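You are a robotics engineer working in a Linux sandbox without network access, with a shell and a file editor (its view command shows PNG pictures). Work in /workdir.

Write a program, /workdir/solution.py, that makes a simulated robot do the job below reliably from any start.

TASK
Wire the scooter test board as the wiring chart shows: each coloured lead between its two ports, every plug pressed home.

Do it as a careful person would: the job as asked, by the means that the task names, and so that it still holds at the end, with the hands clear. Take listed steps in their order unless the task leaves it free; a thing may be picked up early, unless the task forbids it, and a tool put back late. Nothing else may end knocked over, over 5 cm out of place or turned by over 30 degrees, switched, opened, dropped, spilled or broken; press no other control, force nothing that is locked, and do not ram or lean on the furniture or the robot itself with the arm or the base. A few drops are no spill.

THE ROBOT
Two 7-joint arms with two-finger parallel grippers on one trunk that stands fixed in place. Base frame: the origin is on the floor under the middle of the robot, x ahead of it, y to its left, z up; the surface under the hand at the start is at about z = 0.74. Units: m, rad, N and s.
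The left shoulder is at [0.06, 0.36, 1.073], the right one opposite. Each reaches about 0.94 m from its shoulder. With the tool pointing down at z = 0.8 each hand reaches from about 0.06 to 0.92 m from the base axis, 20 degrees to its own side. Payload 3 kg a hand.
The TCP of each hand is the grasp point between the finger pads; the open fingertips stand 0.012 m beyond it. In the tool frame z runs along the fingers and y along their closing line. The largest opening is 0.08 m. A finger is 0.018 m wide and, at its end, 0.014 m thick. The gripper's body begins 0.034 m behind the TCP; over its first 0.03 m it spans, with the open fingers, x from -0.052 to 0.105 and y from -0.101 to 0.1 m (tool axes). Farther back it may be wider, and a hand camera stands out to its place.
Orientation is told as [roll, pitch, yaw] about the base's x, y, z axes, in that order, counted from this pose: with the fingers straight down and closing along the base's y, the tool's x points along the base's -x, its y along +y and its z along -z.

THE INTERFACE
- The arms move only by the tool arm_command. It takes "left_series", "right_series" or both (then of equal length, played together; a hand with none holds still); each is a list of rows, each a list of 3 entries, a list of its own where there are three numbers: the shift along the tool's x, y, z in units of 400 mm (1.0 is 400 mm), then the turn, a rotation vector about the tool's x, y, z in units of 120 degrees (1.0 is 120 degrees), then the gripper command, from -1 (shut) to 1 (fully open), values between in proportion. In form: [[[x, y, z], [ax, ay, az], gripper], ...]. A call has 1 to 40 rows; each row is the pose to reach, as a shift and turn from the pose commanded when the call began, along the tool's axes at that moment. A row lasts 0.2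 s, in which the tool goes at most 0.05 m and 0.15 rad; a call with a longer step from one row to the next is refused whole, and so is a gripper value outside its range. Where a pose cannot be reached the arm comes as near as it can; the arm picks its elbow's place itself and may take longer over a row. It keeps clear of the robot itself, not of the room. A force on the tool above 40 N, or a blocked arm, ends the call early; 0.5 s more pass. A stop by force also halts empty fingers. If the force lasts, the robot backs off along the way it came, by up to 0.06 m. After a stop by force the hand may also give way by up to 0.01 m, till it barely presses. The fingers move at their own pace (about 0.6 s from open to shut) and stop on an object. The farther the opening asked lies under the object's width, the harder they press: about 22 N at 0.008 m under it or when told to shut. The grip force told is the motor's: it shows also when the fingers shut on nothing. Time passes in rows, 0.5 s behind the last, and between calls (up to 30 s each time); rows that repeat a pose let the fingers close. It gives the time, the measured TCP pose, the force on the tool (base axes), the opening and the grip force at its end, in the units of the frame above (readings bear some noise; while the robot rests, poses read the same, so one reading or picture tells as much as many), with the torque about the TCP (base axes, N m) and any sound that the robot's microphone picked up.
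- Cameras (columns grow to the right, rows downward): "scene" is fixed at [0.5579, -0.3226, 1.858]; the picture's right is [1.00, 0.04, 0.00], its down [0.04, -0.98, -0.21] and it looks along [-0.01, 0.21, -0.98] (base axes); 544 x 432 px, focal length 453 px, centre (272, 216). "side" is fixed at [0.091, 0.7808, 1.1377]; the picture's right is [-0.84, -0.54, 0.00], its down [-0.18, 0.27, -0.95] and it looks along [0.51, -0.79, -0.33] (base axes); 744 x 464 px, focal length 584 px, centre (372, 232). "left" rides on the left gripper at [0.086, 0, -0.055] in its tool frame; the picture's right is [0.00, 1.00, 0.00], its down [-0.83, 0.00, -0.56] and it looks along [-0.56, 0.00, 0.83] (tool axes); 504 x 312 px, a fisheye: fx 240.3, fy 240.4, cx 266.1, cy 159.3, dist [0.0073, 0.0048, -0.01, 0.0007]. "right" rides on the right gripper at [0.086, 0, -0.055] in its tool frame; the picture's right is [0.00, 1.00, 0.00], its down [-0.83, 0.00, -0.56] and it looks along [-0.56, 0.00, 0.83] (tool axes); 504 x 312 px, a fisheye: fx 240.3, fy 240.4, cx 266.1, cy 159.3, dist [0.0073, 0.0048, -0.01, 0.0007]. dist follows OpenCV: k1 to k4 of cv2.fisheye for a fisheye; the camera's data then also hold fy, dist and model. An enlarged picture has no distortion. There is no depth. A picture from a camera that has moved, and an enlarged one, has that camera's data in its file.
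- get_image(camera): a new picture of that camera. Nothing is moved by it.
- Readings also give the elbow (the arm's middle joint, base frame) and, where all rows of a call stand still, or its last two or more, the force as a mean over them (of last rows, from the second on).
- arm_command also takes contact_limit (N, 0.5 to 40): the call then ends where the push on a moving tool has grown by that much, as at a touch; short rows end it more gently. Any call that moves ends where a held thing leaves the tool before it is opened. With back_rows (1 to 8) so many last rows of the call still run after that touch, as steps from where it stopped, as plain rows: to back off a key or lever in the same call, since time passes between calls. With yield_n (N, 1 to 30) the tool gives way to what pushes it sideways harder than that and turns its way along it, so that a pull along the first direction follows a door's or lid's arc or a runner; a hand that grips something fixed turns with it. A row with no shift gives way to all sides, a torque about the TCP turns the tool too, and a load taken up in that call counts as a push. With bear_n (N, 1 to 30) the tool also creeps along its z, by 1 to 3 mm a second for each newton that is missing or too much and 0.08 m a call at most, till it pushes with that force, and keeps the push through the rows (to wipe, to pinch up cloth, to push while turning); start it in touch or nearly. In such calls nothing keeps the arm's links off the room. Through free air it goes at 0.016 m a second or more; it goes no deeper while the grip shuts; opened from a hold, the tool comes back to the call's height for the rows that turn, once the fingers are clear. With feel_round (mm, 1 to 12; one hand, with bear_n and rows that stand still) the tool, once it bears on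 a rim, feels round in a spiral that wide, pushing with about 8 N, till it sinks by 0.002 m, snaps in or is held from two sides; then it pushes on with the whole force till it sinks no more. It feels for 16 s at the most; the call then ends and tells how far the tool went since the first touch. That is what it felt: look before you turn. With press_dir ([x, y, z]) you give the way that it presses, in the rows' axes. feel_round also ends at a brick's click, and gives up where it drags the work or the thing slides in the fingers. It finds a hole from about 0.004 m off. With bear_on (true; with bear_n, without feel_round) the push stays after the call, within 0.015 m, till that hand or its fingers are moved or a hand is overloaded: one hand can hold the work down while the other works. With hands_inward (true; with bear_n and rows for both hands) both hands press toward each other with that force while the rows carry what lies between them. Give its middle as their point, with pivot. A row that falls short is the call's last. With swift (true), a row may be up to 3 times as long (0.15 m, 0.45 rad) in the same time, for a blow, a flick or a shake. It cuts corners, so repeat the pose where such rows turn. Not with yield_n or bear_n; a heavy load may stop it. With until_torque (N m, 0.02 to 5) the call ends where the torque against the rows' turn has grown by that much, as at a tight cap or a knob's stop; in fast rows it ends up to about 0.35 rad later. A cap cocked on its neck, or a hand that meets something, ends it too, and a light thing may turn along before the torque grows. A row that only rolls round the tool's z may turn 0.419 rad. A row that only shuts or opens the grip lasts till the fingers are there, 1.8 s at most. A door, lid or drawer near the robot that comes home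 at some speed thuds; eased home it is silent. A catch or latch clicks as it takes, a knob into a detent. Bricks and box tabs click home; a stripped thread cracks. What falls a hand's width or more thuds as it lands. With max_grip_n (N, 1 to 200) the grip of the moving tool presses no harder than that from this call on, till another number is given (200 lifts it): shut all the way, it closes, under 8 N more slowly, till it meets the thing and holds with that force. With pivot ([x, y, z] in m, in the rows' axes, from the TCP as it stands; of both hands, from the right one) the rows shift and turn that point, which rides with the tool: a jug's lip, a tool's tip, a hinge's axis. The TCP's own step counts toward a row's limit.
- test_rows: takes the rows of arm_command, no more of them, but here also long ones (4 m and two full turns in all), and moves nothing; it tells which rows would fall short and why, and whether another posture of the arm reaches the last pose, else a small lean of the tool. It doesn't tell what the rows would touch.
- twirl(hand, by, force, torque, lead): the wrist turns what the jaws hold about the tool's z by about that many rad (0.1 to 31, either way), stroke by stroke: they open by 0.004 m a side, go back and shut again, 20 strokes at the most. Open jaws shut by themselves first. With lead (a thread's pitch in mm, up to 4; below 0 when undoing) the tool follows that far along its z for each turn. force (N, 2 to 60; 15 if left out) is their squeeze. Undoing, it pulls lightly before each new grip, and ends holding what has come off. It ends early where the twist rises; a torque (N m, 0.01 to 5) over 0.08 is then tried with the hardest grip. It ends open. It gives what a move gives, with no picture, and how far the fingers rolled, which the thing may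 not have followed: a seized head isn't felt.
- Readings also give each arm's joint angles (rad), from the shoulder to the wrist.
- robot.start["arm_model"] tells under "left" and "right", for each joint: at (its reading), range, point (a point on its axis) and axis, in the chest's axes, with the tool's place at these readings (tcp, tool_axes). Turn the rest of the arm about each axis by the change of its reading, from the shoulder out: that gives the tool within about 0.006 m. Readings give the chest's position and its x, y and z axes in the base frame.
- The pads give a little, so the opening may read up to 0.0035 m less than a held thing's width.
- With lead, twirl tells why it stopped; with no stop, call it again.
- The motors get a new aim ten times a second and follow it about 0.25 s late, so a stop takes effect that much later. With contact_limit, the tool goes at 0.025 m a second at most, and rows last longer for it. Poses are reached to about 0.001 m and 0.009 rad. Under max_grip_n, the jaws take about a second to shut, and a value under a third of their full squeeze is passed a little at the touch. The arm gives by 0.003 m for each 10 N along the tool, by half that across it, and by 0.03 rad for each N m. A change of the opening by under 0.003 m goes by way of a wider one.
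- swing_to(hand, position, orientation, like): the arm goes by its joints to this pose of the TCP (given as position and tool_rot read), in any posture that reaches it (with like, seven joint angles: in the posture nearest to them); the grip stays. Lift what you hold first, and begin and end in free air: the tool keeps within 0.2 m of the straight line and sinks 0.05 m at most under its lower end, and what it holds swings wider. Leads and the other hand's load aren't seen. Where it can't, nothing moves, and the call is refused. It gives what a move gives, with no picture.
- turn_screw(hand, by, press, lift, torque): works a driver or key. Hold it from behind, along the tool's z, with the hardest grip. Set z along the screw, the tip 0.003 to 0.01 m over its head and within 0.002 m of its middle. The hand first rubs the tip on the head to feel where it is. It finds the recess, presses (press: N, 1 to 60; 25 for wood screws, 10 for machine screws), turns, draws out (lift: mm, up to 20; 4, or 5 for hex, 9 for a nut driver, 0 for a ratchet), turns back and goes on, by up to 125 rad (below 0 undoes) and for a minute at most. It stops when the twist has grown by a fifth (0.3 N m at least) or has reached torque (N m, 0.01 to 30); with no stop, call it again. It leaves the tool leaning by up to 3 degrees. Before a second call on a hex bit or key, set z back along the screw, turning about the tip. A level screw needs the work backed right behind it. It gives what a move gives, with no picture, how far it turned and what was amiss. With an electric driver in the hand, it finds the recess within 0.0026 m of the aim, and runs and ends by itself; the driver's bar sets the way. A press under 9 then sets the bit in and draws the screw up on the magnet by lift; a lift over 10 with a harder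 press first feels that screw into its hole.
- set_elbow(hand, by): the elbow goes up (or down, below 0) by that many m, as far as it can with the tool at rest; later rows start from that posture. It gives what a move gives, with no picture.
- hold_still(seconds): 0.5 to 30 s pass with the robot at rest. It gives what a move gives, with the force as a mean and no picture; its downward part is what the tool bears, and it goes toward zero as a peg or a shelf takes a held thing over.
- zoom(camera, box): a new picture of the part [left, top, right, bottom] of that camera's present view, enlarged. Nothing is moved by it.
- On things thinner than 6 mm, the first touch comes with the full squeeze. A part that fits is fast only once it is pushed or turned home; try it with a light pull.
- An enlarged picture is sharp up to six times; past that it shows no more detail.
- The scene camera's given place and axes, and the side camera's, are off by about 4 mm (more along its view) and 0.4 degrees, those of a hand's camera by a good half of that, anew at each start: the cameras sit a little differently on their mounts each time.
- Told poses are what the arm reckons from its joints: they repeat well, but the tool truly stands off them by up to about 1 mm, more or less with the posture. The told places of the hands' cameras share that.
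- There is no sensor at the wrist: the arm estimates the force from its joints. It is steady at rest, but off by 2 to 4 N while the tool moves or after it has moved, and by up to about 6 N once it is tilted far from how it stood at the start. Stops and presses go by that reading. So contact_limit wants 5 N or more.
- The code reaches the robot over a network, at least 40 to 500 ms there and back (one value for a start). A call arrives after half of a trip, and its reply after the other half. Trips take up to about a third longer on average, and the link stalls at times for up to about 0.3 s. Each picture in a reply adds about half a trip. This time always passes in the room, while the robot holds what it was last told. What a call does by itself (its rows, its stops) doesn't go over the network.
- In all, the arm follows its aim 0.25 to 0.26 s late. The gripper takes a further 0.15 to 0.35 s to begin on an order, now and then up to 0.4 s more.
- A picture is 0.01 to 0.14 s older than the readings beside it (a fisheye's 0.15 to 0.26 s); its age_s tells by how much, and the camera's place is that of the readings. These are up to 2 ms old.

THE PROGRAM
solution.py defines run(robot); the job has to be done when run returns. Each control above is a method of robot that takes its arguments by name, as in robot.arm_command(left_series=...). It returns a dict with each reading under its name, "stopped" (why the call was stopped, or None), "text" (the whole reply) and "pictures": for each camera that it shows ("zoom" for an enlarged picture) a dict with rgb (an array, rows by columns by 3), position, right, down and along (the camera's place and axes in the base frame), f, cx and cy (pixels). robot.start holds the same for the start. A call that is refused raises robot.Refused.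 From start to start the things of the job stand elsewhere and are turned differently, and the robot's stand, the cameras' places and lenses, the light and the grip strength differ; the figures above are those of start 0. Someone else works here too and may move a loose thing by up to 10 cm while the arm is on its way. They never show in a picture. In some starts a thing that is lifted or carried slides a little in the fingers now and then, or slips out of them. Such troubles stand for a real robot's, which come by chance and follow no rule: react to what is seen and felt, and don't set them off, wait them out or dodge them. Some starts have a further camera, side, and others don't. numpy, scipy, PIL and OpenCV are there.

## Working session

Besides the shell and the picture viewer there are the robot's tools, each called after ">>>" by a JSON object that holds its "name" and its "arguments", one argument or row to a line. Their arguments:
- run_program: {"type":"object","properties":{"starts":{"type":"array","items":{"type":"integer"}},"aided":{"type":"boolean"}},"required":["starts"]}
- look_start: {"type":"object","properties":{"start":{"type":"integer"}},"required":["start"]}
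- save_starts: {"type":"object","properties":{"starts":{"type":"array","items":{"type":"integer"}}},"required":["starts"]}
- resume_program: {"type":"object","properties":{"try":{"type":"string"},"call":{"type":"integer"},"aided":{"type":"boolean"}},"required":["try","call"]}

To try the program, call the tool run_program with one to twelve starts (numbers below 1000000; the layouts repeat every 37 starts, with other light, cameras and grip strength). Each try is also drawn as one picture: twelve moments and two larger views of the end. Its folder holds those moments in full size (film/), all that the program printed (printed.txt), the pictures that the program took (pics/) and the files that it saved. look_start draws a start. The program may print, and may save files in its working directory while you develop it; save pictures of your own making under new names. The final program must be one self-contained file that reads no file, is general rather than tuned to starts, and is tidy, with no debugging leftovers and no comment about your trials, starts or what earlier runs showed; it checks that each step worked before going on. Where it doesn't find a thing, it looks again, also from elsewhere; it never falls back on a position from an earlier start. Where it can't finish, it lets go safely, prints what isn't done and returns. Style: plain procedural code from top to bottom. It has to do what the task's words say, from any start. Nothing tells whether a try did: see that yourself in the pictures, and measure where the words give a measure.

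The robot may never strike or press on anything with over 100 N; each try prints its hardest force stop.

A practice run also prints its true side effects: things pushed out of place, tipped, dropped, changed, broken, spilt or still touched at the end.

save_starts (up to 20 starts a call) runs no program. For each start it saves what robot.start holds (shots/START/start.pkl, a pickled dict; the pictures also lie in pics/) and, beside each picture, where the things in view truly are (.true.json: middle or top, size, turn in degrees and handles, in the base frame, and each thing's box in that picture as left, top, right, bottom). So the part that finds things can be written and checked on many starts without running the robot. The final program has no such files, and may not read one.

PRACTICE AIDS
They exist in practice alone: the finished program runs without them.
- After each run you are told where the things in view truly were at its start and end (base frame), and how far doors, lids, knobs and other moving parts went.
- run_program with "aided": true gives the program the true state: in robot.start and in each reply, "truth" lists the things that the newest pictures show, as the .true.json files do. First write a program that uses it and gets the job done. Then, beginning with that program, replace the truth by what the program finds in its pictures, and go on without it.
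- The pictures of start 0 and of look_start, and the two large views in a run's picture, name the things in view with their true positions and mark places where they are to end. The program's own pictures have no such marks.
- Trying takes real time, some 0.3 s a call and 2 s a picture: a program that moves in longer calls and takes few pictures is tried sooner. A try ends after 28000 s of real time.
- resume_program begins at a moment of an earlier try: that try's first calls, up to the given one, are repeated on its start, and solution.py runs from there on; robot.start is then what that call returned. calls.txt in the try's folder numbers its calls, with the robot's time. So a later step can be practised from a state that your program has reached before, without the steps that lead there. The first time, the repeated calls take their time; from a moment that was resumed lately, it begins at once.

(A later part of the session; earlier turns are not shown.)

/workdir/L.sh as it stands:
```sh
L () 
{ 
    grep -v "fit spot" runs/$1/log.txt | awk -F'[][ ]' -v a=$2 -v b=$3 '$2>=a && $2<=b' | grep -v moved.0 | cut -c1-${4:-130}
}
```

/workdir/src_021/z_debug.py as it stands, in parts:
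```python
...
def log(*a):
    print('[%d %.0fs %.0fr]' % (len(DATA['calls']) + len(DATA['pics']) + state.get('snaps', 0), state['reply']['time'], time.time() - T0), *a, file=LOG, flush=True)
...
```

```bash
cd /workdir && . L.sh; L 022_start62 249 330 330 | grep -v "spot\|fit hang" | cut -c1-60,120-330 | head -24; echo; grep -B3 "limit at" runs/022_start65/log.txt runs/022_start96/log.txt runs/022_start78/log.txt -h | grep -v MISHAP | cut -c1-330; cat > hs.py <<'E'
import sys,glob,re,numpy as np
V=[]
for r in sys.argv[1:]:
  for f in sorted(glob.glob(f'runs/{r}_*/log.txt')):
    for l in open(f):
        if '] step ' in l: st=eval(re.search(r'\{.*\}',l).group()); 
        if '] hanging ' in l:
            v=np.array(re.sub(r'[\[\]]',' ',l.split('hanging')[1]).split(),float)
            holder=[h for h in st if st[h]][0]; s=1 if holder=='left' else -1
            V.append((v[4]*s,v[3],v[5],st[holder],f[5:16],l.split(']')[0]))
V.sort(reverse=True); print(len(V))
for v in V[:12]: print(v)
print(np.percentile([v[0] for v in V],[1,10,50,90,99]))
E
python3 hs.py 015 021
```

```text
[265 446s 680r] hanging [-0.0027  0.0181  0.0999] [-0.0681  
[268 454s 690r] in hand right [0.12   3.8652] 104.1 deg 0.01
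[268 454s 690r] step yellow {'left': 'cable', 'right': 'cros
[269 457s 698r] MISHAP yellow the right hand has lost its ho
[270 457s 699r] step yellow {'left': 'cable', 'right': 'cabl
[271 462s 706r]     stopped in row 18 (right hand): the forcom after th [] ('left', [0.5906, 0.1597, 1.179], [0.4, -3.6, -0.3], 0.0022, [-0.096, -0.047, 0.188, 2.012, 1.011, 1.3, 1.283]) ('right', [0.5883, 0.0303, 1.1486], [-3.0, 4.5, 2.4], 0.0032, [0.52, 0.124, -0.068, 
[271 462s 706r] MISHAP yellow a move was stopped: stopped int at 40 N (the readings are from after the stop); the commanded pose is now the measured one
[272 462s 708r] step yellow {'left': 'cable', 'right': 'cabl
[273 466s 715r]     stopped in row 18 (right hand): the forcom after th [] ('left', [0.5894, 0.1542, 1.1753], [-0.1, -4.4, -0.9], 0.0022, [-0.087, -0.035, 0.194, 2.004, 1.0, 1.307, 1.286]) ('right', [0.5856, 0.036, 1.1522], [-1.7, 5.7, 1.1], 0.0031, [0.52, 0.122, -0.061,
[273 466s 715r] MISHAP yellow a move was stopped: stopped int at 42 N (the readings are from after the stop); the commanded pose is now the measured one
[274 466s 716r] step yellow {'left': 'cable', 'right': 'cabl
[275 468s 719r]     stopped in row 5 (right hand): the forcem after the [] ('left', [0.5899, 0.153, 1.175], [-0.4, -6.5, -1.4], 0.0022, [-0.086, -0.023, 0.192, 1.986, 0.983, 1.326, 1.293]) ('right', [0.5855, 0.0357, 1.1534], [0.3, 5.9, 2.0], 0.0031, [0.518, 0.12, -0.059,
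[275 468s 719r] MISHAP yellow a move was stopped: stopped in at 43 N (the readings are from after the stop); the commanded pose is now the measured one
[278 474s 730r]     None ["right hand out of reach, approachthat pose from this posture; short by 0.0 m and 0.052 rad)"] ('right', [0.5854, -0.1156, 1.1779], [-2.0, 1.4, 1.4], 0.0502, [0.34, -0.012, -0.192, 2.028, 1.176, 1.312, 1.169])
[286 493s 757r] step white {'left': None, 'right': None} [1,
[290 496s 767r] plug cost 0.01
[290 496s 767r] grasp white right 0.01 [-0.132  -0.3109 -0.0
[292 502s 771r] fit table white 1.24 [1.35 1.15] moved [0.1 
[295 508s 776r] down -0.0003 [-0.5, 0.7, 2.5]
[296 510s 777r] in hand right [-0.0346  7.5116] 100.0 deg 0.
[297 513s 783r] step white {'left': None, 'right': 'cross'} 
[302 521s 798r] fit cross white 0.66 [0.94 0.75 0.53] moved 
[302 521s 798r] in hand right [-2.3281  8.9932] 101.1 deg 0.
[304 526s 803r] in hand left [-0.3437 23.1896] -0.2 deg 0.01

[481 708s 1174r] grasp raised white right 7.73 [-0.12   -0.0865  0.002 ] [-0.1677  0.9513  0.2588]
[483 712s 1179r] cable white 0.67 [-0.0005 -0.0001  0.    ]
[486 718s 1184r] down -0.0006 [-0.3, -0.7, 2.2]
[487 719s 1185r]     stopped in row 1 (right hand): the force on the tool passed its limit at 40 N (the readings are from after the [] ('right', [0.4553, -0.1561, 0.7768], [1.7, -0.3, 0.6], 0.0, [0.529, 0.363, -0.04, 2.552, 0.051, 0.225, 1.841])
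--
[1027 1504s 2514r] grasp raised white left 6.24 [-0.0585  0.1675  0.014 ] [-0.866  0.5    0.   ]
[1029 1506s 2516r] cable white 0.47 [-0. -0.  0.]
[1032 1512s 2523r] down -0.0021 [-1.4, 0.0, 0.8]
[1034 1516s 2529r]     stopped in row 8 (left hand): the force on the tool passed its limit at 46 N (the readings are from after the  [] ('left', [0.5088, 0.101, 0.9272], [-3.5, 0.3, -8.1], 0.0028, [0.169, 0.14, 0.353, 2.307, -0.075, 0.724, 0.051])
--
[955 1534s 2683r] fit along purple 0.47 [0.98 0.  ] moved [-0.8  0.  -0.2] 1 deg err 1.2
[955 1534s 2683r] in hand right [ 0.2486 24.5577] 0.6 deg 0.0124
[956 1534s 2685r] socket 16 [-2.0608 -0.0288]
[957 1540s 2693r]     stopped in row 12 (right hand): the force on the tool passed its limit at 61 N (the readings are from after th [] ('right', [0.5526, -0.0555, 1.0532], [-1.5, -1.8, 7.0], 0.0124, [-0.623, 0.047, 1.11, 2.164, 0.463, 0.785, 0.71])
--
[300 487s 794r] fit along orange 0.64 [0.8  0.56] moved [ 0.5 -0.1 -1.3] 2 deg err 1.2
[300 487s 794r] in hand right [ 0.1272 27.6133] 1.7 deg 0.0121
[301 487s 797r] socket 8 [-0.2223  0.3768]
[303 495s 813r]     stopped in row 8 (right hand): the force on the tool passed its limit at 40 N (the readings are from after the ['the right tool went since the first touch: [0.0005, -0.0002, -0.014]'] ('right', [0.7036, -0.1635, 0.784], [1.5, -1.2, 4.2], 0.0124, [0.188, 0.782, 0.115, 1.693, -0.108, 0.665, 0.349])
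270
(np.float64(0.4954), np.float64(-0.1207), np.float64(-0.8602), 'along', '015_start54', '[343 583s 1646r')
(np.float64(0.4827), np.float64(0.0922), np.float64(-0.8709), 'along', '021_start47', '[539 953s 1943r')
(np.float64(0.4673), np.float64(0.0969), np.float64(-0.8788), 'cross', '021_start72', '[362 602s 1235r')
(np.float64(0.4607), np.float64(0.1679), np.float64(-0.8715), 'along', '021_start72', '[394 646s 1318r')
(np.float64(0.3768), np.float64(0.1228), np.float64(-0.9181), 'along', '015_start48', '[530 861s 2185r')
(np.float64(0.2877), np.float64(0.0366), np.float64(-0.957), 'along', '015_start64', '[461 700s 1916r')
(np.float64(0.2683), np.float64(0.0275), np.float64(-0.963), 'along', '021_start72', '[557 922s 1892r')
(np.float64(0.2639), np.float64(0.0153), np.float64(-0.9644), 'along', '021_start45', '[441 673s 1439r')
(np.float64(0.2625), np.float64(0.0184), np.float64(-0.9647), 'along', '021_start72', '[180 290s 584r')
(np.float64(0.26), np.float64(0.0005), np.float64(-0.9656), 'along', '015_start50', '[214 368s 1113r')
(np.float64(0.2582), np.float64(0.0585), np.float64(-0.9643), 'along', '015_start44', '[569 884s 2247r')
(np.float64(0.2574), np.float64(-0.0042), np.float64(-0.9663), 'along', '021_start43', '[473 937s 1831r')
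[-0.129789 -0.08302  -0.03965   0.23214   0.462746]
```

```bash
cd /workdir; ls; cat build.sh; wc -l src/*.py
```

```text
L.sh
ba.py
ba0.pkl
boards.pkl
build.sh
dd.py
dev
el.py
el2.py
el3.py
gb.py
hs.py
ins.py
k2.py
k3.py
kin.py
last.sh
mont.py
o1.py
pics
pm.py
pv.py
rs.py
runs
sa.py
sf.py
shots
solution.py
sp.py
src
src_021
st.py
start0
t_a.py
t_avg.py
t_b.py
t_c.py
t_cl.py
t_col.py
t_fit.py
t_h.py
t_h2.py
t_i.py
t_p.py
t_q.py
t_r.py
t_s.py
t_t.py
t_w.py
tp.sh
tq.sh
util.py
v
#!/bin/bash
# build.sh 'ONLY=...;SNAP=1' parts...
cd /workdir; o="$1"; shift
(for p in "$@"; do cat src/$p.py; done; cat src/z_debug.py; echo "ONLY=None;SNAP=0;$o") > solution.py; python3 -c "import solution"
  317 src/a_base.py
  141 src/b_board.py
  208 src/c_plug.py
   34 src/c_truth.py
  239 src/d_flow.py
  326 src/d_pick.py
  456 src/e_flow.py
   21 src/x_survey.py
   23 src/y_drop.py
   26 src/y_press.py
    9 src/y_test.py
   49 src/z_debug.py
 1849 total
```

```bash
cd /workdir; cat src/a_base.py
```

```text
"""Wire the scooter test board as its chart shows.

A plug lies flat and has to go in upright, so each one passes from hand to hand: one hand holds it
across its fingers, the other takes it along its fingers and presses it home. The second plug of a
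lead is caught while it hangs from the first. Lengths are in m and angles in degrees.
"""
import itertools

import cv2
import numpy as np
from scipy.ndimage import maximum_filter
from scipy.optimize import least_squares, linear_sum_assignment
from scipy.spatial.transform import Rotation

HANDS = ('left', 'right')
OTHER = {'left': 'right', 'right': 'left'}
SIDE = {'left': 1, 'right': -1}
X, Y, Z = np.eye(3)
TOOL_DOWN = np.diag([-1.0, 1.0, -1.0])
CAMERA_AT = np.array([0.086, 0.0, -0.055])
FINGERTIP = 0.012
SHOULDER = {hand: np.array([0.06, SIDE[hand] * 0.36, 1.073]) for hand in HANDS}
EASY_POSTURE = [0, -0.4, 0, 2.4, 0, 1.1, 0]

# The board's ports from its middle, x away from the robot: the back row, then the front row.
PORTS = np.array([(27, y, 0) for y in (180.5, 143.5, 106.5, 69.5, 18.5, -18.5, -55.5, -92.5, -143.5, -180.5)]
                 + [(-27, y, 0) for y in (172.5, 111.5, 74.5, 25.5, -11.5, -48.5, -100.5, -137.5)]) / 1000
BOARD_HEIGHT = 0.024
BOARD_TINT = np.array([1.04, 1.0, 0.91])

# A plug's pose is its shoulder (where the pin leaves the body) and the way that the pin points.
PIN, PIN_RADIUS, BODY, BODY_RADIUS = 0.009, 0.0024, 0.026, 0.0065
# Stretches of its outline, on the pin, the body and the sleeve: place from the shoulder, radius, length.
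PROFILE = np.array([(t, 2.4, 3.5) for t in (5.3, 1.8)] + [(-t, 6.5, 3.25) for t in np.arange(1.6, 26, 3.25)]
                   + [(-28.5, 4.0, 4.5), (-33, 3.3, 4.5)]) / 1000
COLOURS = {'yellow': (190, 170, 45), 'orange': (200, 105, 45), 'red': (150, 42, 42), 'brown': (100, 68, 48),
           'green': (42, 110, 58), 'blue': (42, 72, 155), 'purple': (95, 62, 135), 'black': (46, 46, 46),
           'white': (200, 200, 195)}
# Spots where a plug has its colour, and spots beside it where it has not: place, offset to the side, weight.
COLOUR_SPOTS = np.array([(t / 1000, side * offset / 1000, weight) for side in (1, -1) for t, offset, weight in (
    (-2, 4.5, 0.1), (-10, 4.5, 0.1), (-17, 4.5, 0.1), (-24, 4.5, 0.1), (-31, 1.5, 0.1),
    (5, 1, -0.07), (-3, 8.5, -0.05), (-13, 8.5, -0.05), (-23, 8.5, -0.05), (-32, 6.5, -0.05))])
CABLE, CABLE_STEP = 0.255, 0.006
PLUG_OPENING, EASY_GRASP = 0.022, 1.5
HOLD_WIDTHS = {'along': (0.01, 0.0145), 'cross': (0.01, 0.0145), 'cable': (0.0012, 0.0055)}

# What stands about the board, in its frame: x from and to, y from and to, and top.
OBSTACLES = [(-0.122, 0.122, -0.202, 0.202, 0),         # the board
             (-0.108, -0.072, 0.158, 0.19, 0.021),      # its lamp
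             (-0.12, -0.068, -0.06, 0.123, 0.022),      # regulator and battery
             (-0.112, -0.068, -0.142, -0.098, 0.02),    # key switch
             (0.068, 0.122, -0.2, 0.16, 0.03),          # stator, CDI unit and coil
             (0.13, 1, -0.235, 0.21, 0.06), (0.155, 1, -0.235, 0.21, 0.3),      # the chart
             (0.265, 1, -1, 1, 1),                                              # the wall
             (-0.11, -0.03, -1, -0.5, 1), (-1, 1, -1, -0.53, 1),                # the rack
             (-0.16, 0.07, 0.525, 1, 0.012), (0.07, 1, 0.515, 1, 0.04)]         # trays and tools
# Points on a hand and its wrist, in the tool frame.
HAND_POINTS = np.array([(x, y, -0.034) for x in (-0.021, 0, 0.021) for y in np.linspace(-0.1, 0.1, 15)]
                       + [(x, y, -0.055) for x in (-0.032, 0.032) for y in np.linspace(-0.1, 0.1, 9)]
                       + [(x, y, z) for x, z in ((-0.052, -0.043), (0.091, -0.047), (0.105, -0.067)) for y in (-0.025, 0, 0.025)]
                       + [(0.06 * np.cos(a), 0.06 * np.sin(a), -0.11) for a in np.arange(8) * np.pi / 4])
LYING_SCORE, HANGING_SCORE, HELD_SCORE, SEATED_SCORE = 0.85, 0.6, 0.45, 0.3
EDGE_FLOOR, COLOUR_WEIGHT, SMOOTH_WEIGHT, PRIOR = 0.12, 0.4, 0.5, 0.03

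state = {}


# ---------------------------------------------------------------- geometry

def unit(v):
    return v / np.linalg.norm(v, axis=-1, keepdims=True)


def turn(axis, degrees):
    return Rotation.from_rotvec(np.radians(degrees) * np.asarray(axis)).as_matrix()


def frame(z, x):
    """Axes with the given z, and their x as near as may be to the given one."""
    z = unit(z)
    x = unit(x - z * (x @ z))
    return np.column_stack([x, np.cross(z, x), z])


def tool(hand, lean=0, twist=0):
    """Fingers leaning toward the other hand; twist 90 has the camera above them, -90 below."""
    return turn(X, -SIDE[hand] * lean) @ turn(Z, SIDE[hand] * twist) @ TOOL_DOWN


def on_board(point):
    """From the board's frame to the base frame."""
    return state['board'] + np.asarray(point) @ state['board_axes'].T


def from_board(point):
    return (np.asarray(point) - state['board']) @ state['board_axes']


def over_board(points):
    return np.all(np.abs(from_board(points)[..., :2]) < [0.122, 0.202], -1)


def ground(points):
    """The height of whatever stands under the points."""
    x, y, _ = np.moveaxis(from_board(points), -1, 0)
    plugs = [(px - 0.011, px + 0.011, py - 0.011, py + 0.011, 0.04) for px, py, _ in PORTS[list(state['seated'])]]
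    tops = [np.where((x0 < x) & (x < x1) & (y0 < y) & (y < y1), top, -BOARD_HEIGHT) for x0, x1, y0, y1, top in OBSTACLES + plugs]
    return state['board'][2] + np.max(tops, 0)


# ---------------------------------------------------------------- motion

def pose(hand):
    reply = state['reply']
    return (np.array(reply[hand + '_position']),
            Rotation.from_euler('xyz', reply[hand + '_tool_rot']).as_matrix() @ TOOL_DOWN)


def width(hand):
    return state['reply'][hand + '_width']


def to_numbers(hand, position, axes):
    """A pose as position, lean and twist, with the twist inside the wrist's range."""
    lean = np.cross(-Z, axes[:, 2])
    lean *= np.arctan2(np.linalg.norm(lean), -axes[2, 2]) / (np.linalg.norm(lean) + 1e-12)
    twist = Rotation.from_matrix(Rotation.from_rotvec(-lean).as_matrix() @ axes @ TOOL_DOWN).as_rotvec()[2]
    if twist * SIDE[hand] > np.radians(140):
        twist -= 2 * np.pi * SIDE[hand]
    return np.r_[position, lean[:2], twist]


def to_poses(numbers):
    zero = np.zeros(len(numbers))
    lean = Rotation.from_rotvec(np.c_[numbers[:, 3:5], zero])
    return numbers[:, :3], lean * Rotation.from_rotvec(np.c_[zero, zero, numbers[:, 5]]) * Rotation.from_matrix(TOOL_DOWN)


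def rows_for(hand, positions, rotations):
    position, axes = pose(hand)
    shifts = (positions - position) @ axes / 0.4
    turns = (Rotation.from_matrix(axes.T) * rotations).as_rotvec() / np.radians(120)
    grip = float(np.clip(state['opening'][hand] / 0.04 - 1, -1, 1))
    return [[s.tolist(), t.tolist(), grip] for s, t in zip(shifts, turns)]


def plan(ways, pace):
    """Poses, a row apart and easing in and out, along each hand's list of waypoints."""
    knots = {h: np.array([to_numbers(h, *p) for p in [pose(h)] + way]) for h, way in ways.items()}

    def sample(hand, share):
        at = np.linspace(0, 1, len(knots[hand]))
        return to_poses(np.column_stack([np.interp(share, at, column) for column in knots[hand].T]))

    share = np.linspace(0, 1, 121)
    steps = np.full(120, 1e-6)
    for hand in ways:
        positions, rotations = sample(hand, share)
        steps = np.maximum(steps, np.linalg.norm(np.diff(positions, axis=0), axis=1) / 0.045)
        steps = np.maximum(steps, (rotations[:-1].inv() * rotations[1:]).magnitude() / 0.135)
    length = np.r_[0, np.cumsum(steps)] / pace
    count = int(np.ceil(length[-1] + 1.5)) if length[-1] > 0.3 else 1
    speed = np.minimum(1, np.minimum(np.arange(count) + 1, count - np.arange(count)) / 2.5)
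    share = np.interp(np.cumsum(speed) / speed.sum() * length[-1], length, share)
    return {hand: sample(hand, share) for hand in ways}


def command(**arguments):
    reply = state['reply'] = state['robot'].arm_command(**arguments)
    log_call(arguments, reply)  #D
    return reply


def move(ways, pace=1.0, **options):
    """Take the hands through their waypoints together. Raises RuntimeError if they are stopped."""
    path = plan(ways, pace)
    count = len(next(iter(path.values()))[0])
    for first in range(0, count, 40):
        part = slice(first, first + 40)
        reply = command(**{h + '_series': rows_for(h, p[part], r[part]) for h, (p, r) in path.items()}, **options)
        if reply['stopped']:
            raise RuntimeError('a move was stopped: ' + str(reply['stopped']))
        for hand, kind in state['hold'].items():
            if kind and width(hand) < HOLD_WIDTHS[kind][0]:
                raise RuntimeError(f'the {hand} hand has lost its hold')


def go(hand, position, axes=None, pace=1.0, **options):
    move({hand: [(position, pose(hand)[1] if axes is None else axes)]}, pace, **options)


def go_exactly(hand, position, axes, pace=1.0):
    """Go there, and take out what is left of the error."""
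    for _ in range(3):
        go(hand, position, axes, pace)
        now, now_axes = pose(hand)
        if np.linalg.norm(now - position) < 0.0008 and np.abs(now_axes - axes).max() < 0.015:
            return
    if np.linalg.norm(now - position) > 0.003:
        raise RuntimeError(f'the {hand} hand does not reach its aim')


def push(hand, position, force, speed):
    """Go straight toward the position until the hand meets that force."""
    start, axes = pose(hand)
    count = min(int(np.linalg.norm(position - start) / (0.2 * speed)) + 1, 39)
    rows = rows_for(hand, np.linspace(start, position, count + 1)[1:], Rotation.from_matrix([axes] * count))
    return command(**{hand + '_series': rows + rows[-1:]}, contact_limit=force)


def rest_pose(hand):
    return on_board([-0.14, SIDE[hand] * 0.33, 0.32]), TOOL_DOWN


def rest(*hands):
    """Take empty hands out of the way, and bring an elbow that has wandered back up."""
    move({hand: [rest_pose(hand)] for hand in hands})
    for hand in hands:
        if max(abs(state['reply'][hand + '_joint angles'][joint]) for joint in (2, 4)) > 0.25:
            try:
                state['reply'] = state['robot'].swing_to(hand=hand, position=rest_pose(hand)[0].tolist(),
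                                                         orientation=[0, 0, 0], like=EASY_POSTURE)
                log_call({hand + '_series': 0}, state['reply']); log('swing', state['reply'][hand + '_joint angles'])  #D
            except state['robot'].Refused:
                pass


def raise_elbow(hand):
    """An elbow that has swung outward would bring the forearm against the rack when the hand leans."""
    for _ in range(3):
        if SIDE[hand] * (state['reply'][hand + '_elbow'][1] - SHOULDER[hand][1]) < 0.04:
            return
        state['reply'] = state['robot'].set_elbow(hand=hand, by=0.15)
        log_call({hand + '_series': 0}, state['reply']); log('elbow', hand, state['reply'][hand + '_elbow'])  #D


def bear_down(hand, **options):
    """Press what the hand holds straight down with an even force; True if something was heard to snap."""
    reply = command(**{hand + '_series': [[[0, 0, 0], [0, 0, 0], -1]] * 8}, bear_n=25, press_dir=(-Z @ pose(hand)[1]).tolist(), **options)
    return 'snap' in str(reply.get('heard'))


def set_fingers(hand, opening):
    state['opening'][hand] = opening
    row = [[0, 0, 0], [0, 0, 0], float(np.clip(opening / 0.04 - 1, -1, 1))]
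    command(**{hand + '_series': [row, row]})


# ---------------------------------------------------------------- cameras

def project(picture, points):
    d = (np.asarray(points) - picture['position']) @ picture['axes']
    x, y, z = d[..., 0], d[..., 1], d[..., 2]
    if picture.get('model') == 'fisheye':
        radius = np.hypot(x, y) + 1e-12
        angle = np.arctan2(radius, z)
        scale = angle * np.polyval(np.r_[picture['dist'][::-1], 1], angle ** 2) / radius
    else:
        scale = 1 / np.maximum(z, 1e-3)
    return np.stack([picture['cx'] + picture['f'] * x * scale, picture['cy'] + picture['f'] * y * scale], -1)


def sight(picture, pixels):
    """The directions in which the pixels of an enlarged picture look."""
    flat = (np.asarray(pixels, float) - [picture['cx'], picture['cy']]) / picture['f']
    return unit(np.concatenate([flat, np.ones_like(flat[..., :1])], -1) @ picture['axes'].T)


def on_level(picture, pixels, height):
    rays = sight(picture, pixels)
    return picture['position'] + rays * (height - picture['position'][2]) / rays[..., 2:]


def remount(picture, error):
    """The picture with its camera shifted, turned and scaled by the seven numbers of its mounting error."""
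    axes = np.column_stack([picture['right'], picture['down'], picture['along']])
    return dict(picture, position=picture['position'] + axes @ error[:3], f=picture['f'] * (1 + error[6]),
                axes=axes @ Rotation.from_rotvec(error[3:6]).as_matrix())


def sample_at(image, pixels):
    pixels = pixels.astype(np.float32)
    return cv2.remap(image, pixels[..., 0], pixels[..., 1], cv2.INTER_LINEAR, borderMode=cv2.BORDER_REPLICATE)


def grid(corner, along_rows, along_columns, rows, columns):
    return corner + np.arange(rows)[:, None, None] * along_rows + np.arange(columns)[None, :, None] * along_columns


def enlarge(hand, box):
    reply = state['robot'].zoom(camera=hand, box=[int(v) for v in box])
    picture = dict(remount(reply['pictures']['zoom'], state['mount'][hand]), hand=hand)
    picture['rgb'] = np.clip(picture['rgb'] * state['balance'][hand], 0, 255).astype(np.uint8)
    log_picture(picture, reply)  #D
    return picture


def look_at(hand, point, size):
    """An enlarged picture from the hand's camera, about `size` wide at the point."""
    lens = state['lens'][hand]
    position, axes = pose(hand)
    camera = dict(lens, position=position + axes @ CAMERA_AT, axes=axes @ lens['axes'])
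    height, breadth = lens['rgb'].shape[:2]
    half = np.clip(size / 2 * lens['f'] / np.linalg.norm(point - camera['position']), 36, height / 2 - 1)
    column, row = np.clip(project(camera, point), half, [breadth - half, height - half])
    return enlarge(hand, [column - half, row - half, column + half, row + half])


def shrunk(picture, scale):
    return dict(picture, rgb=cv2.resize(picture['rgb'], None, fx=scale, fy=scale, interpolation=cv2.INTER_AREA),
                **{key: picture[key] * scale for key in ('f', 'cx', 'cy')})


def viewpoint(hand, point, axes, distance):
    """The pose with these axes from which the hand's camera has the point in its middle."""
    return point - axes @ (state['lens'][hand]['axes'][:, 2] * distance + CAMERA_AT), axes
```

```bash
cd /workdir; cat src/e_flow.py
```

```text
# ---------------------------------------------------------------- passing plugs from hand to hand

def held_plug(hand, at=None):
    """Where the plug in this hand is, by its last measured place in the fingers."""
    position, axes = at or pose(hand)
    shoulder, direction = state['in_hand'][hand]
    return position + axes @ shoulder, axes @ direction


def note_plug(hand, plug):
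    position, axes = pose(hand)
    state['in_hand'][hand] = ((plug[0] - position) @ axes * [1, 0, 1], unit(plug[1] @ axes * [1, 0, 1]))
    log('in hand', hand, state['in_hand'][hand][0][::2] * 1000, '%.1f deg' % np.degrees(np.arctan2(*state['in_hand'][hand][1][::2])), width(hand))  #D


def close_on(hand, kind, plug=None):
    """Shut the fingers, and check that what is between them is as thick as it should be."""
    for _ in range(2):
        set_fingers(hand, 0)
        if not state['reply']['stopped']:
            break
    low, high = HOLD_WIDTHS[kind]
    if not low < width(hand) < high:
        raise RuntimeError(f'the {hand} hand closed to {width(hand):.4f} m, which is not a {kind} hold')
    state['hold'][hand] = kind
    state['hang'][hand] = (0.25 if kind == 'along' else 0.305, 90)
    if plug:
        note_plug(hand, plug)


def let_go(hand, opening):
    state['hold'][hand] = None
    set_fingers(hand, opening)


def draw_back(hand, distance):
    position, axes = pose(hand)
    go(hand, position - axes[:, 2] * distance)


def give_up_grip(hand, reason):
    """From now on this hand only holds the lead up; its plug has to be taken anew."""
    state['hold'][hand] = 'cable'
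    raise RuntimeError(reason)


def work_spot(y, height):
    return np.array([np.clip(state['board'][0] - 0.03, 0.51, 0.6), state['board'][1] / 2 + y, state['board'][2] + height])


def present_pose(hand, point):
    return point, tool(hand, 48, -90)


def along_grasp(giver, plug, back):
    """The pose that has a presented plug along the fingers, with the TCP that far behind its shoulder."""
    shoulder, direction = plug
    return shoulder - direction * back, frame(direction, -pose(giver)[1][:, 2])


def hand_over(colour, giver, place):
    """The other hand takes the giver's plug from behind, along its fingers."""
    taker = OTHER[giver]
    state['opening'][taker] = 0.04
    shoulder, direction = held_plug(giver, present_pose(giver, place))
    middle = shoulder - direction * 0.012
    move({giver: [present_pose(giver, place)], taker: [viewpoint(taker, middle, tool(taker, 55, 0), 0.22)]})
    raise_elbow(taker)
    pictures = [look_at(taker, middle, 0.08)]
    position, axes = along_grasp(giver, held_plug(giver), 0.07)
    move({taker: [(position + axes @ [0.025, 0, -0.04], axes), (position, axes)]})
    pictures += [look_at(hand, middle, 0.07) for hand in (taker, giver)]
    state['fit'] = 'cross'  #D
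    for wide in (1, 3):
        plug, score = fit_plug(colour, pictures, held_plug(giver), pose(giver)[1][:, 1], (0.003 * wide, 0.001, 0.003 * wide), (1, 8 * wide))
        if score > HELD_SCORE:
            break
    note_plug(giver, plug)
    shoulder, direction = state['in_hand'][giver]
    back = max(0.023, (shoulder[0] + 0.009) / direction[0] + 0.016)
    if score < HELD_SCORE - 0.15 or back > 0.032 or not -0.8 < direction[2] < 0.1:
        give_up_grip(giver, 'the plug does not sit well across the fingers')
    plug = plug[0], held_plug(giver)[1]
    go_exactly(taker, *along_grasp(giver, plug, back), 0.5)
    close_on(taker, 'along', plug)
    let_go(giver, 0.03)
    draw_back(giver, 0.09)


def still_picture(hand, point, size):
    """A picture of the place, once nothing swings in it any more."""
    picture = look_at(hand, point, size)
    for wait in (0.5, 1.8, 2.3, 2.8, 3.3, 3.8, 4.3):
        state['robot'].hold_still(seconds=wait)
        log_call({}, state['reply'])  #D
        earlier, picture = picture, look_at(hand, point, size)
        change = cv2.GaussianBlur(picture['rgb'].astype(np.float32) - earlier['rgb'], (0, 0), 2)
        moved = np.mean(np.abs(change - np.median(change, (0, 1))).max(2) > 14)
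        log('moved', '%.4f' % moved)  #D
        if moved < 0.001:
            break
    return picture


def find_hanging(colour, views, middle):
    """The plug that hangs about the middle in two pictures, each given with the way that it looks."""
    spots = []
    for picture, way in views:
        coloured = likeness(cv2.blur(picture['rgb'], (3, 3)), colour) * 0.6
        found = spot_plugs(picture, colour, coloured, middle, frame(way, -Z), 0.24, range(-50, 51, 10))
        spots += [(rank - value, point, axis, picture, way) for rank, (value, point, axis) in enumerate(found[:5])]
    best = (None, 0)
    for _, point, axis, picture, way in sorted(spots, key=lambda spot: spot[0]):
        pictures = [picture] + [other for other, _ in views if other is not picture]
        state['fit'] = 'hang'  #D
        fit = fit_plug(colour, pictures, (point + axis * BODY / 2, axis), np.cross(way, axis), (0.003, 0.0015, 0.0002), (5, 18), 0.035)
        best = max(best, fit, key=lambda fit: fit[1])
        if best[1] > HANGING_SCORE + 0.35:
            break
    if best[1] < HANGING_SCORE:
        raise RuntimeError('no plug is seen hanging')
    return best[0]


def catch(colour, holder):
    """Let the lead hang from one hand, and take the hanging plug across the fingers of the other."""
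    catcher, side = OTHER[holder], SIDE[holder]
    length, twist = state['hang'][holder]
    middle = work_spot(side * 0.06, 0.3)
    twist *= (1, 1, 0.5, 0.75)[state['mishaps'] % 4]
    ahead = -side * (0.05 if state['hold'][holder] == 'along' else 0)
    aslant = turn(Z, -side * 35)
    state['opening'][catcher] = 0.05
    move({holder: [(middle + [0, ahead, length], tool(holder, 55, twist))],
          catcher: [viewpoint(catcher, middle, aslant @ tool(catcher, 50, -90), 0.26)]}, 0.7)
    state['tag'] = 'hang'  #D
    views = [(still_picture(catcher, middle, 0.24), aslant @ Y * side)]
    go(catcher, *viewpoint(catcher, middle, tool(catcher, 50, -90), 0.25))
    raise_elbow(catcher)
    state['tag'] = 'hang'  #D
    views.append((look_at(catcher, middle, 0.24), Y * side))
    plug = find_hanging(colour, views, middle)
    closer = look_at(catcher, plug[0] - plug[1] * BODY / 2, 0.08)
    state['fit'] = 'hang2'  #D
    plug, score = fit_plug(colour, [views[0][0], closer], plug, X, (0.002, 0.002, 0.004), (4, 8))
    log('hanging', plug[0] - middle, plug[1])  #D
    grasps = [cross_grasp(plug, turn(Z, -side * azimuth) @ Y * side, 0.004, angle) for azimuth, angle in ((0, 14), (20, 9), (40, 4))]
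    position, axes = min(grasps, key=lambda grasp: max(grasp[1][2, 2], 0.5))
    if score < HANGING_SCORE or plug[1][2] > -0.5 or position[2] - 0.28 * axes[2, 2] < state['board'][2] + 0.09:
        raise RuntimeError('the plug does not hang so that it can be taken')
    go(catcher, position - axes[:, 2] * 0.07, axes)
    go_exactly(catcher, position, axes, 0.6)
    close_on(catcher, 'cross', plug)
    if state['hold'][holder] == 'cross':
        state['hold'][holder] = 'cable'


def set_free(hand):
    """Let go of the lead, which hangs from the other hand or stands in its port."""
    keeper = OTHER[hand]
    if state['hold'][keeper] and not any(c == state['colour'] for c in state['seated'].values()):
        middle = work_spot(0, 0.38)
        move({keeper: [(middle, tool(keeper, 60, -90 if state['hold'][keeper] == 'cross' else 90))],
              hand: [(middle + [0, SIDE[hand] * 0.16, 0.04], pose(hand)[1])]}, 0.7)
    let_go(hand, 0.05)
    draw_back(hand, 0.06)


# ---------------------------------------------------------------- plugging in

def standing_plug(colour, pictures, port):
    """The pose of the plug that the pictures show standing in the port, or None."""
    state['fit'] = 'seated'  #D
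    plug, score = fit_plug(colour, pictures, (on_board(PORTS[port]), -Z), X, (0.004, 0.0005, 0.0005), (1, 1))
    return plug if score > SEATED_SCORE else None


def insert(colour, hand, port):
    """Press the plug that is held along the fingers home in the port."""
    helper, side = OTHER[hand], SIDE[hand]
    socket = on_board(PORTS[port])
    above = (socket + Z * 0.1, TOOL_DOWN)
    aside = present_pose(helper, socket + [0, -side * 0.16, 0.145])
    if pose(hand)[0][2] < socket[2] + 0.12:
        move({hand: [above], helper: [aside]}, 0.6)
    elif state['hold'][helper]:
        middle = (pose(helper)[0] + aside[0]) / 2 + Z * 0.02
        move({hand: [(middle + [0, side * 0.15, 0.12], tool(hand, 25, 40)), above],
              helper: [(middle, tool(helper, 65, -90)), aside]}, 0.8)
    else:
        move({hand: [(pose(hand)[0] + Z * 0.01, pose(hand)[1]), above], helper: [(aside[0] + Z * 0.04, aside[1]), aside]}, 0.8)
    guess = held_plug(hand)
    own, other = (look_at(h, guess[0] - guess[1] * 0.008, 0.07) for h in (hand, helper))
    other = without_fingers(other, hand)
    state['fit'] = 'along'  #D
    for wide in (1, 3):
        plug, score = fit_plug(colour, [own, dict(other, weight=2 * other['weight'])], guess, Y,
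                               (0.003 * wide, 0.0007, 0.002 * wide), (1, 5 * wide))
        if score > HELD_SCORE:
            break
    note_plug(hand, plug)
    shoulder, direction = state['in_hand'][hand]
    lean = np.degrees(np.arcsin(direction[0]))
    if abs(lean) > 16 or shoulder[2] < FINGERTIP + 0.003 or state['misses'] >= 3:
        state['misses'] = 0
        give_up_grip(hand, 'the plug does not sit well along the fingers')
    axes = TOOL_DOWN @ turn(Y, np.clip(lean, -3, 3) - lean)
    state['tag'] = 'socket'  #D
    picture = look_at(hand, socket, 0.07)
    pixel = find_sockets(picture).get(port)
    log('socket', port, None if pixel is None else (on_level(picture, pixel, socket[2]) - socket)[:2] * 1000)  #D
    if pixel is not None:
        socket = socket + np.clip(on_level(picture, pixel, socket[2]) - socket, -0.002, 0.002) / 2
    home = socket - axes @ shoulder
    if state['misses']:
        start = home + turn(Z, 180 * state['misses']) @ X * 0.014 + Z * (PIN + 0.002)
        move({hand: [(start + Z * 0.03, axes), (start, axes)]}, 0.3)
    go_exactly(hand, home + Z * (PIN + (0.002 if state['misses'] else 0.006)), axes, 0.5)
    snaps = [bear_down(hand, feel_round=4), bear_down(hand)]
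    log('insert', port, (pose(hand)[0] - home) * 1000, state['reply'][hand + '_force'], 'snap' if any(snaps) else None, snaps)  #D
    if not any(snaps) or pose(hand)[0][2] > home[2] + 0.003:
        state['misses'] += 1
        go(hand, home + Z * 0.04, axes, 0.3)
        raise RuntimeError('the plug did not snap home')
    state['misses'] = 0
    state['seated'][port] = colour
    let_go(hand, 0.022)
    move({hand: [(home + Z * 0.05, axes), (home + [-0.01, side * 0.05, 0.15], TOOL_DOWN)]})
    if 'pop' in str(state['reply'].get('heard')) and standing_plug(colour, [look_at(hand, socket + Z * 0.01, 0.08)], port) is None:
        del state['seated'][port]
        raise RuntimeError('the plug came out again')


def grip_standing(port, shoulder):
    """Take the plug that stands in a port along the fingers of the nearer hand."""
    hand = min(HANDS, key=lambda hand: reach_to(hand, [port]))
    state['opening'][hand] = 0.025
    move({hand: [(shoulder + Z * 0.22, TOOL_DOWN)], OTHER[hand]: [rest_pose(OTHER[hand])]})
    go_exactly(hand, shoulder + Z * 0.065, TOOL_DOWN, 0.6)
    if push(hand, shoulder + Z * 0.025, 10, 0.02)['stopped']:
        raise RuntimeError('the fingers met something on the way down')
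    del state['seated'][port]
    close_on(hand, 'along', (shoulder, -Z))
    return hand


def unplug(port):
    log('unplug', port)  #D
    hand = grip_standing(port, on_board(PORTS[port]))
    go(hand, on_board(PORTS[port]) + Z * 0.05, TOOL_DOWN, 0.2)
    go(hand, on_board(PORTS[port]) + Z * 0.3, TOOL_DOWN, 0.5)


def press_again(port):
    log('press again', port)  #D
    colour = state['seated'][port]
    hand = grip_standing(port, state['doubtful'][port])
    go(hand, on_board(PORTS[port]) + Z * (pose(hand)[0][2] - state['board'][2]), TOOL_DOWN)
    bear_down(hand, feel_round=4)
    bear_down(hand)
    log('pressed', pose(hand)[0] - on_board(PORTS[port]))  #D
    state['seated'][port] = colour
    if pose(hand)[0][2] < state['board'][2] + 0.028:
        del state['doubtful'][port]
    let_go(hand, 0.022)
    go(hand, on_board(PORTS[port]) + Z * 0.2, TOOL_DOWN, 0.7)


# ---------------------------------------------------------------- the job

def attempt(step, *arguments):
    """Carry out a step; None if it went wrong."""
    try:
        return step(*arguments) is not False
    except (RuntimeError, state['robot'].Refused) as error:
        print(f'{step.__name__}: {error}')
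        log('MISHAP', state.get('colour'), error)  #D
        snapshot()  #D
        return None


def back_off(hand):
    """Draw an empty hand back from whatever it is at, to where it has room."""
    set_fingers(hand, max(width(hand), 0.02))
    position, axes = pose(hand)
    go(hand, position - axes[:, 2] * [1, 1, axes[2, 2] < 0] * 0.08, axes, 0.7)
    x, y, z = from_board(pose(hand)[0])
    if z < 0.2 and not state['hold'][OTHER[hand]]:
        go(hand, on_board([min(x, 0.08), np.clip(y, -0.35, 0.4), 0.2]), pace=0.7)


def regroup():
    """After a mishap: note what the hands still hold, and draw the empty ones back."""
    for hand in HANDS:
        if state['hold'][hand] and width(hand) < HOLD_WIDTHS[state['hold'][hand]][0]:
            state['hold'][hand] = 'cable' if width(hand) > HOLD_WIDTHS['cable'][0] else None
    for hand in HANDS:
        if not state['hold'][hand]:
            attempt(back_off, hand)


def reach_to(hand, ports):
    """How far out the hand has to go for these ports; the other one needs room beside it."""
    if hand == 'left' and PORTS[ports, 1].min() < -0.03:
        return np.inf
    return np.linalg.norm((on_board(PORTS[ports]) - SHOULDER[hand])[:, :2], axis=1).max()


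def holding(kind):
    return next((hand for hand in HANDS if state['hold'][hand] == kind), None)


def next_step(colour, ports, may_wait):
    """Take the lead one step further, from whatever the hands now hold."""
    along, cross, cable = holding('along'), holding('cross'), holding('cable')
    free = [port for port in ports if port not in state['seated']]
    log('step', colour, dict(state['hold']), free)  #D
    if cable and (state['hold'][OTHER[cable]] or len(free) == 1):
        return set_free(cable)
    if along and (cross or len(free) == 1):
        return insert(colour, along, max(free, key=lambda port: PORTS[port, 1] * SIDE[along]))
    if along or cable:
        return catch(colour, along or cable)
    if cross and len(free) == 1:
        return hand_over(colour, cross, pose(cross)[0])
    if cross and reach_to(OTHER[cross], ports) <= max(0.76, reach_to(cross, ports)):
        return hand_over(colour, cross, work_spot(0, 0.38))
    if cross:
        return catch(colour, cross)
    if len(free) == 1:
        return unplug(next(port for port in ports if port not in free))
    return pick_up(colour, may_wait)


def put_aside(ports):
    """Leave a lead that would not go in on the table, where it is in nobody's way."""
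    seated = [port for port in ports if port in state['seated']]
    holders = [hand for hand in HANDS if state['hold'][hand]]
    if holders and (seated or len(holders) == 2):
        set_free(holders[-1])
    if seated:
        unplug(seated[0])
    for hand in HANDS:
        if state['hold'][hand]:
            lay_down(hand)


def clear_hands():
    for hand in HANDS:
        if state['hold'][hand]:
            let_go(hand, 0.04)
    low = [hand for hand in HANDS if pose(hand)[0][2] < state['board'][2] + 0.25]
    if low:
        move({hand: [(pose(hand)[0] + Z * 0.08, pose(hand)[1])] for hand in low})
    rest(*HANDS)


def wire(colour, ports, may_wait):
    """Wire one lead: True when it is in, False if it had better wait, None if it went wrong."""
    state.update(colour=colour, misses=0, drags=0, mishaps=0)
    outcome = True
    while any(port not in state['seated'] for port in ports) and outcome is not False:
        outcome = attempt(next_step, colour, ports, may_wait)
        if outcome is None:
            state['mishaps'] += 1
            regroup()
            if state['mishaps'] == 5:
                attempt(put_aside, ports)
                break
    attempt(clear_hands)
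    return outcome


def wire_all(wiring):
    """Wire the leads that are not in yet: back row first, since each loop lies over the ports behind it."""
    def span(colour):
        return PORTS[wiring[colour], 1].min() - 0.005, PORTS[wiring[colour], 1].max() + 0.005

    pending = sorted((c for c in wiring if any(port not in state['seated'] for port in wiring[c])),
                     key=lambda c: (-PORTS[wiring[c], 0].sum(), np.ptp(span(c))))
    pending = [c for c in pending if not ONLY or c in ONLY]  #D
    failures, waiting = [], set()
    while pending:
        ready = [c for i, c in enumerate(pending) if not any(span(c)[0] < span(b)[1] and span(b)[0] < span(c)[1] for b in pending[:i])]
        fresh = [c for c in ready if c not in waiting]
        colour = (fresh or ready)[0]
        outcome = wire(colour, wiring[colour], bool(fresh))
        snapshot()  #D
        waiting = set() if outcome else waiting | {colour}
        if outcome is None:
            failures.append(colour)
        if outcome or failures.count(colour) == 2:
            pending.remove(colour)


def doubtful_ports():
    """Look at the plugs from the front; the ports whose plug is not seen fully home, with where to grip it."""
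    doubtful = {}
    for hand in HANDS:
        pictures, aim = [], on_board([0, SIDE[hand] * 0.1, 0.01])
        state['opening'][hand] = 0.08
        for twist, pitch in ((0, -12), (-40, -5)):
            go(hand, *viewpoint(hand, aim, tool(hand, 0, twist) @ turn(Y, pitch), 0.33))
            state['tag'] = 'inspect'  #D
            pictures.append(look_at(hand, aim, 0.24))
        rest(hand)
        for port, colour in state['seated'].items():
            if PORTS[port, 1] * SIDE[hand] > 0:
                plug = standing_plug(colour, pictures, port)
                if plug is None:
                    doubtful[port] = on_board(PORTS[port])
                elif plug[0][2] > state['board'][2] + 0.003:
                    doubtful[port] = plug[0] - plug[1] * [0.02, 0.02, 0]
    return doubtful


def check_plugs():
    """Feel each plug that looks wrong: it is pressed home, found to be out, or stays in doubt."""
    state['doubtful'] = doubtful_ports()
    for port in list(state['doubtful']):
        if attempt(press_again, port) is None:
            regroup()
        attempt(clear_hands)


def prepare():
    find_board()
    calibrate()
    state['wiring'] = read_chart()
    for area in AREAS[:2]:
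        survey(area)


def run(robot):
    start = robot.start
    state.update(robot=robot, reply=start, seated={}, doubtful={}, in_hand={}, hang={}, lens={}, surveys={}, tried=[],
                 hold={h: None for h in HANDS}, opening={h: 0.08 for h in HANDS},
                 mount={h: np.zeros(7) for h in HANDS}, balance={h: np.ones(3) for h in HANDS})
    for hand in HANDS:
        lens = remount(start['pictures'][hand], np.zeros(7))
        state['lens'][hand] = dict(lens, axes=pose(hand)[1].T @ lens['axes'])
    if not (attempt(prepare) or attempt(prepare)):
        print('Not done: no lead is wired.')
        return
    for _ in range(3):
        wire_all(state['wiring'])
        attempt(check_plugs)
        missing = [colour for colour, ports in state['wiring'].items()
                   if any(port not in state['seated'] or port in state['doubtful'] for port in ports)]
        missing = [c for c in missing if not ONLY or c in ONLY]  #D
        if not missing:
            break
    attempt(clear_hands)
    print('Not done: these leads are not home in both ports: ' + ', '.join(missing) if missing else 'All leads are wired.')
```

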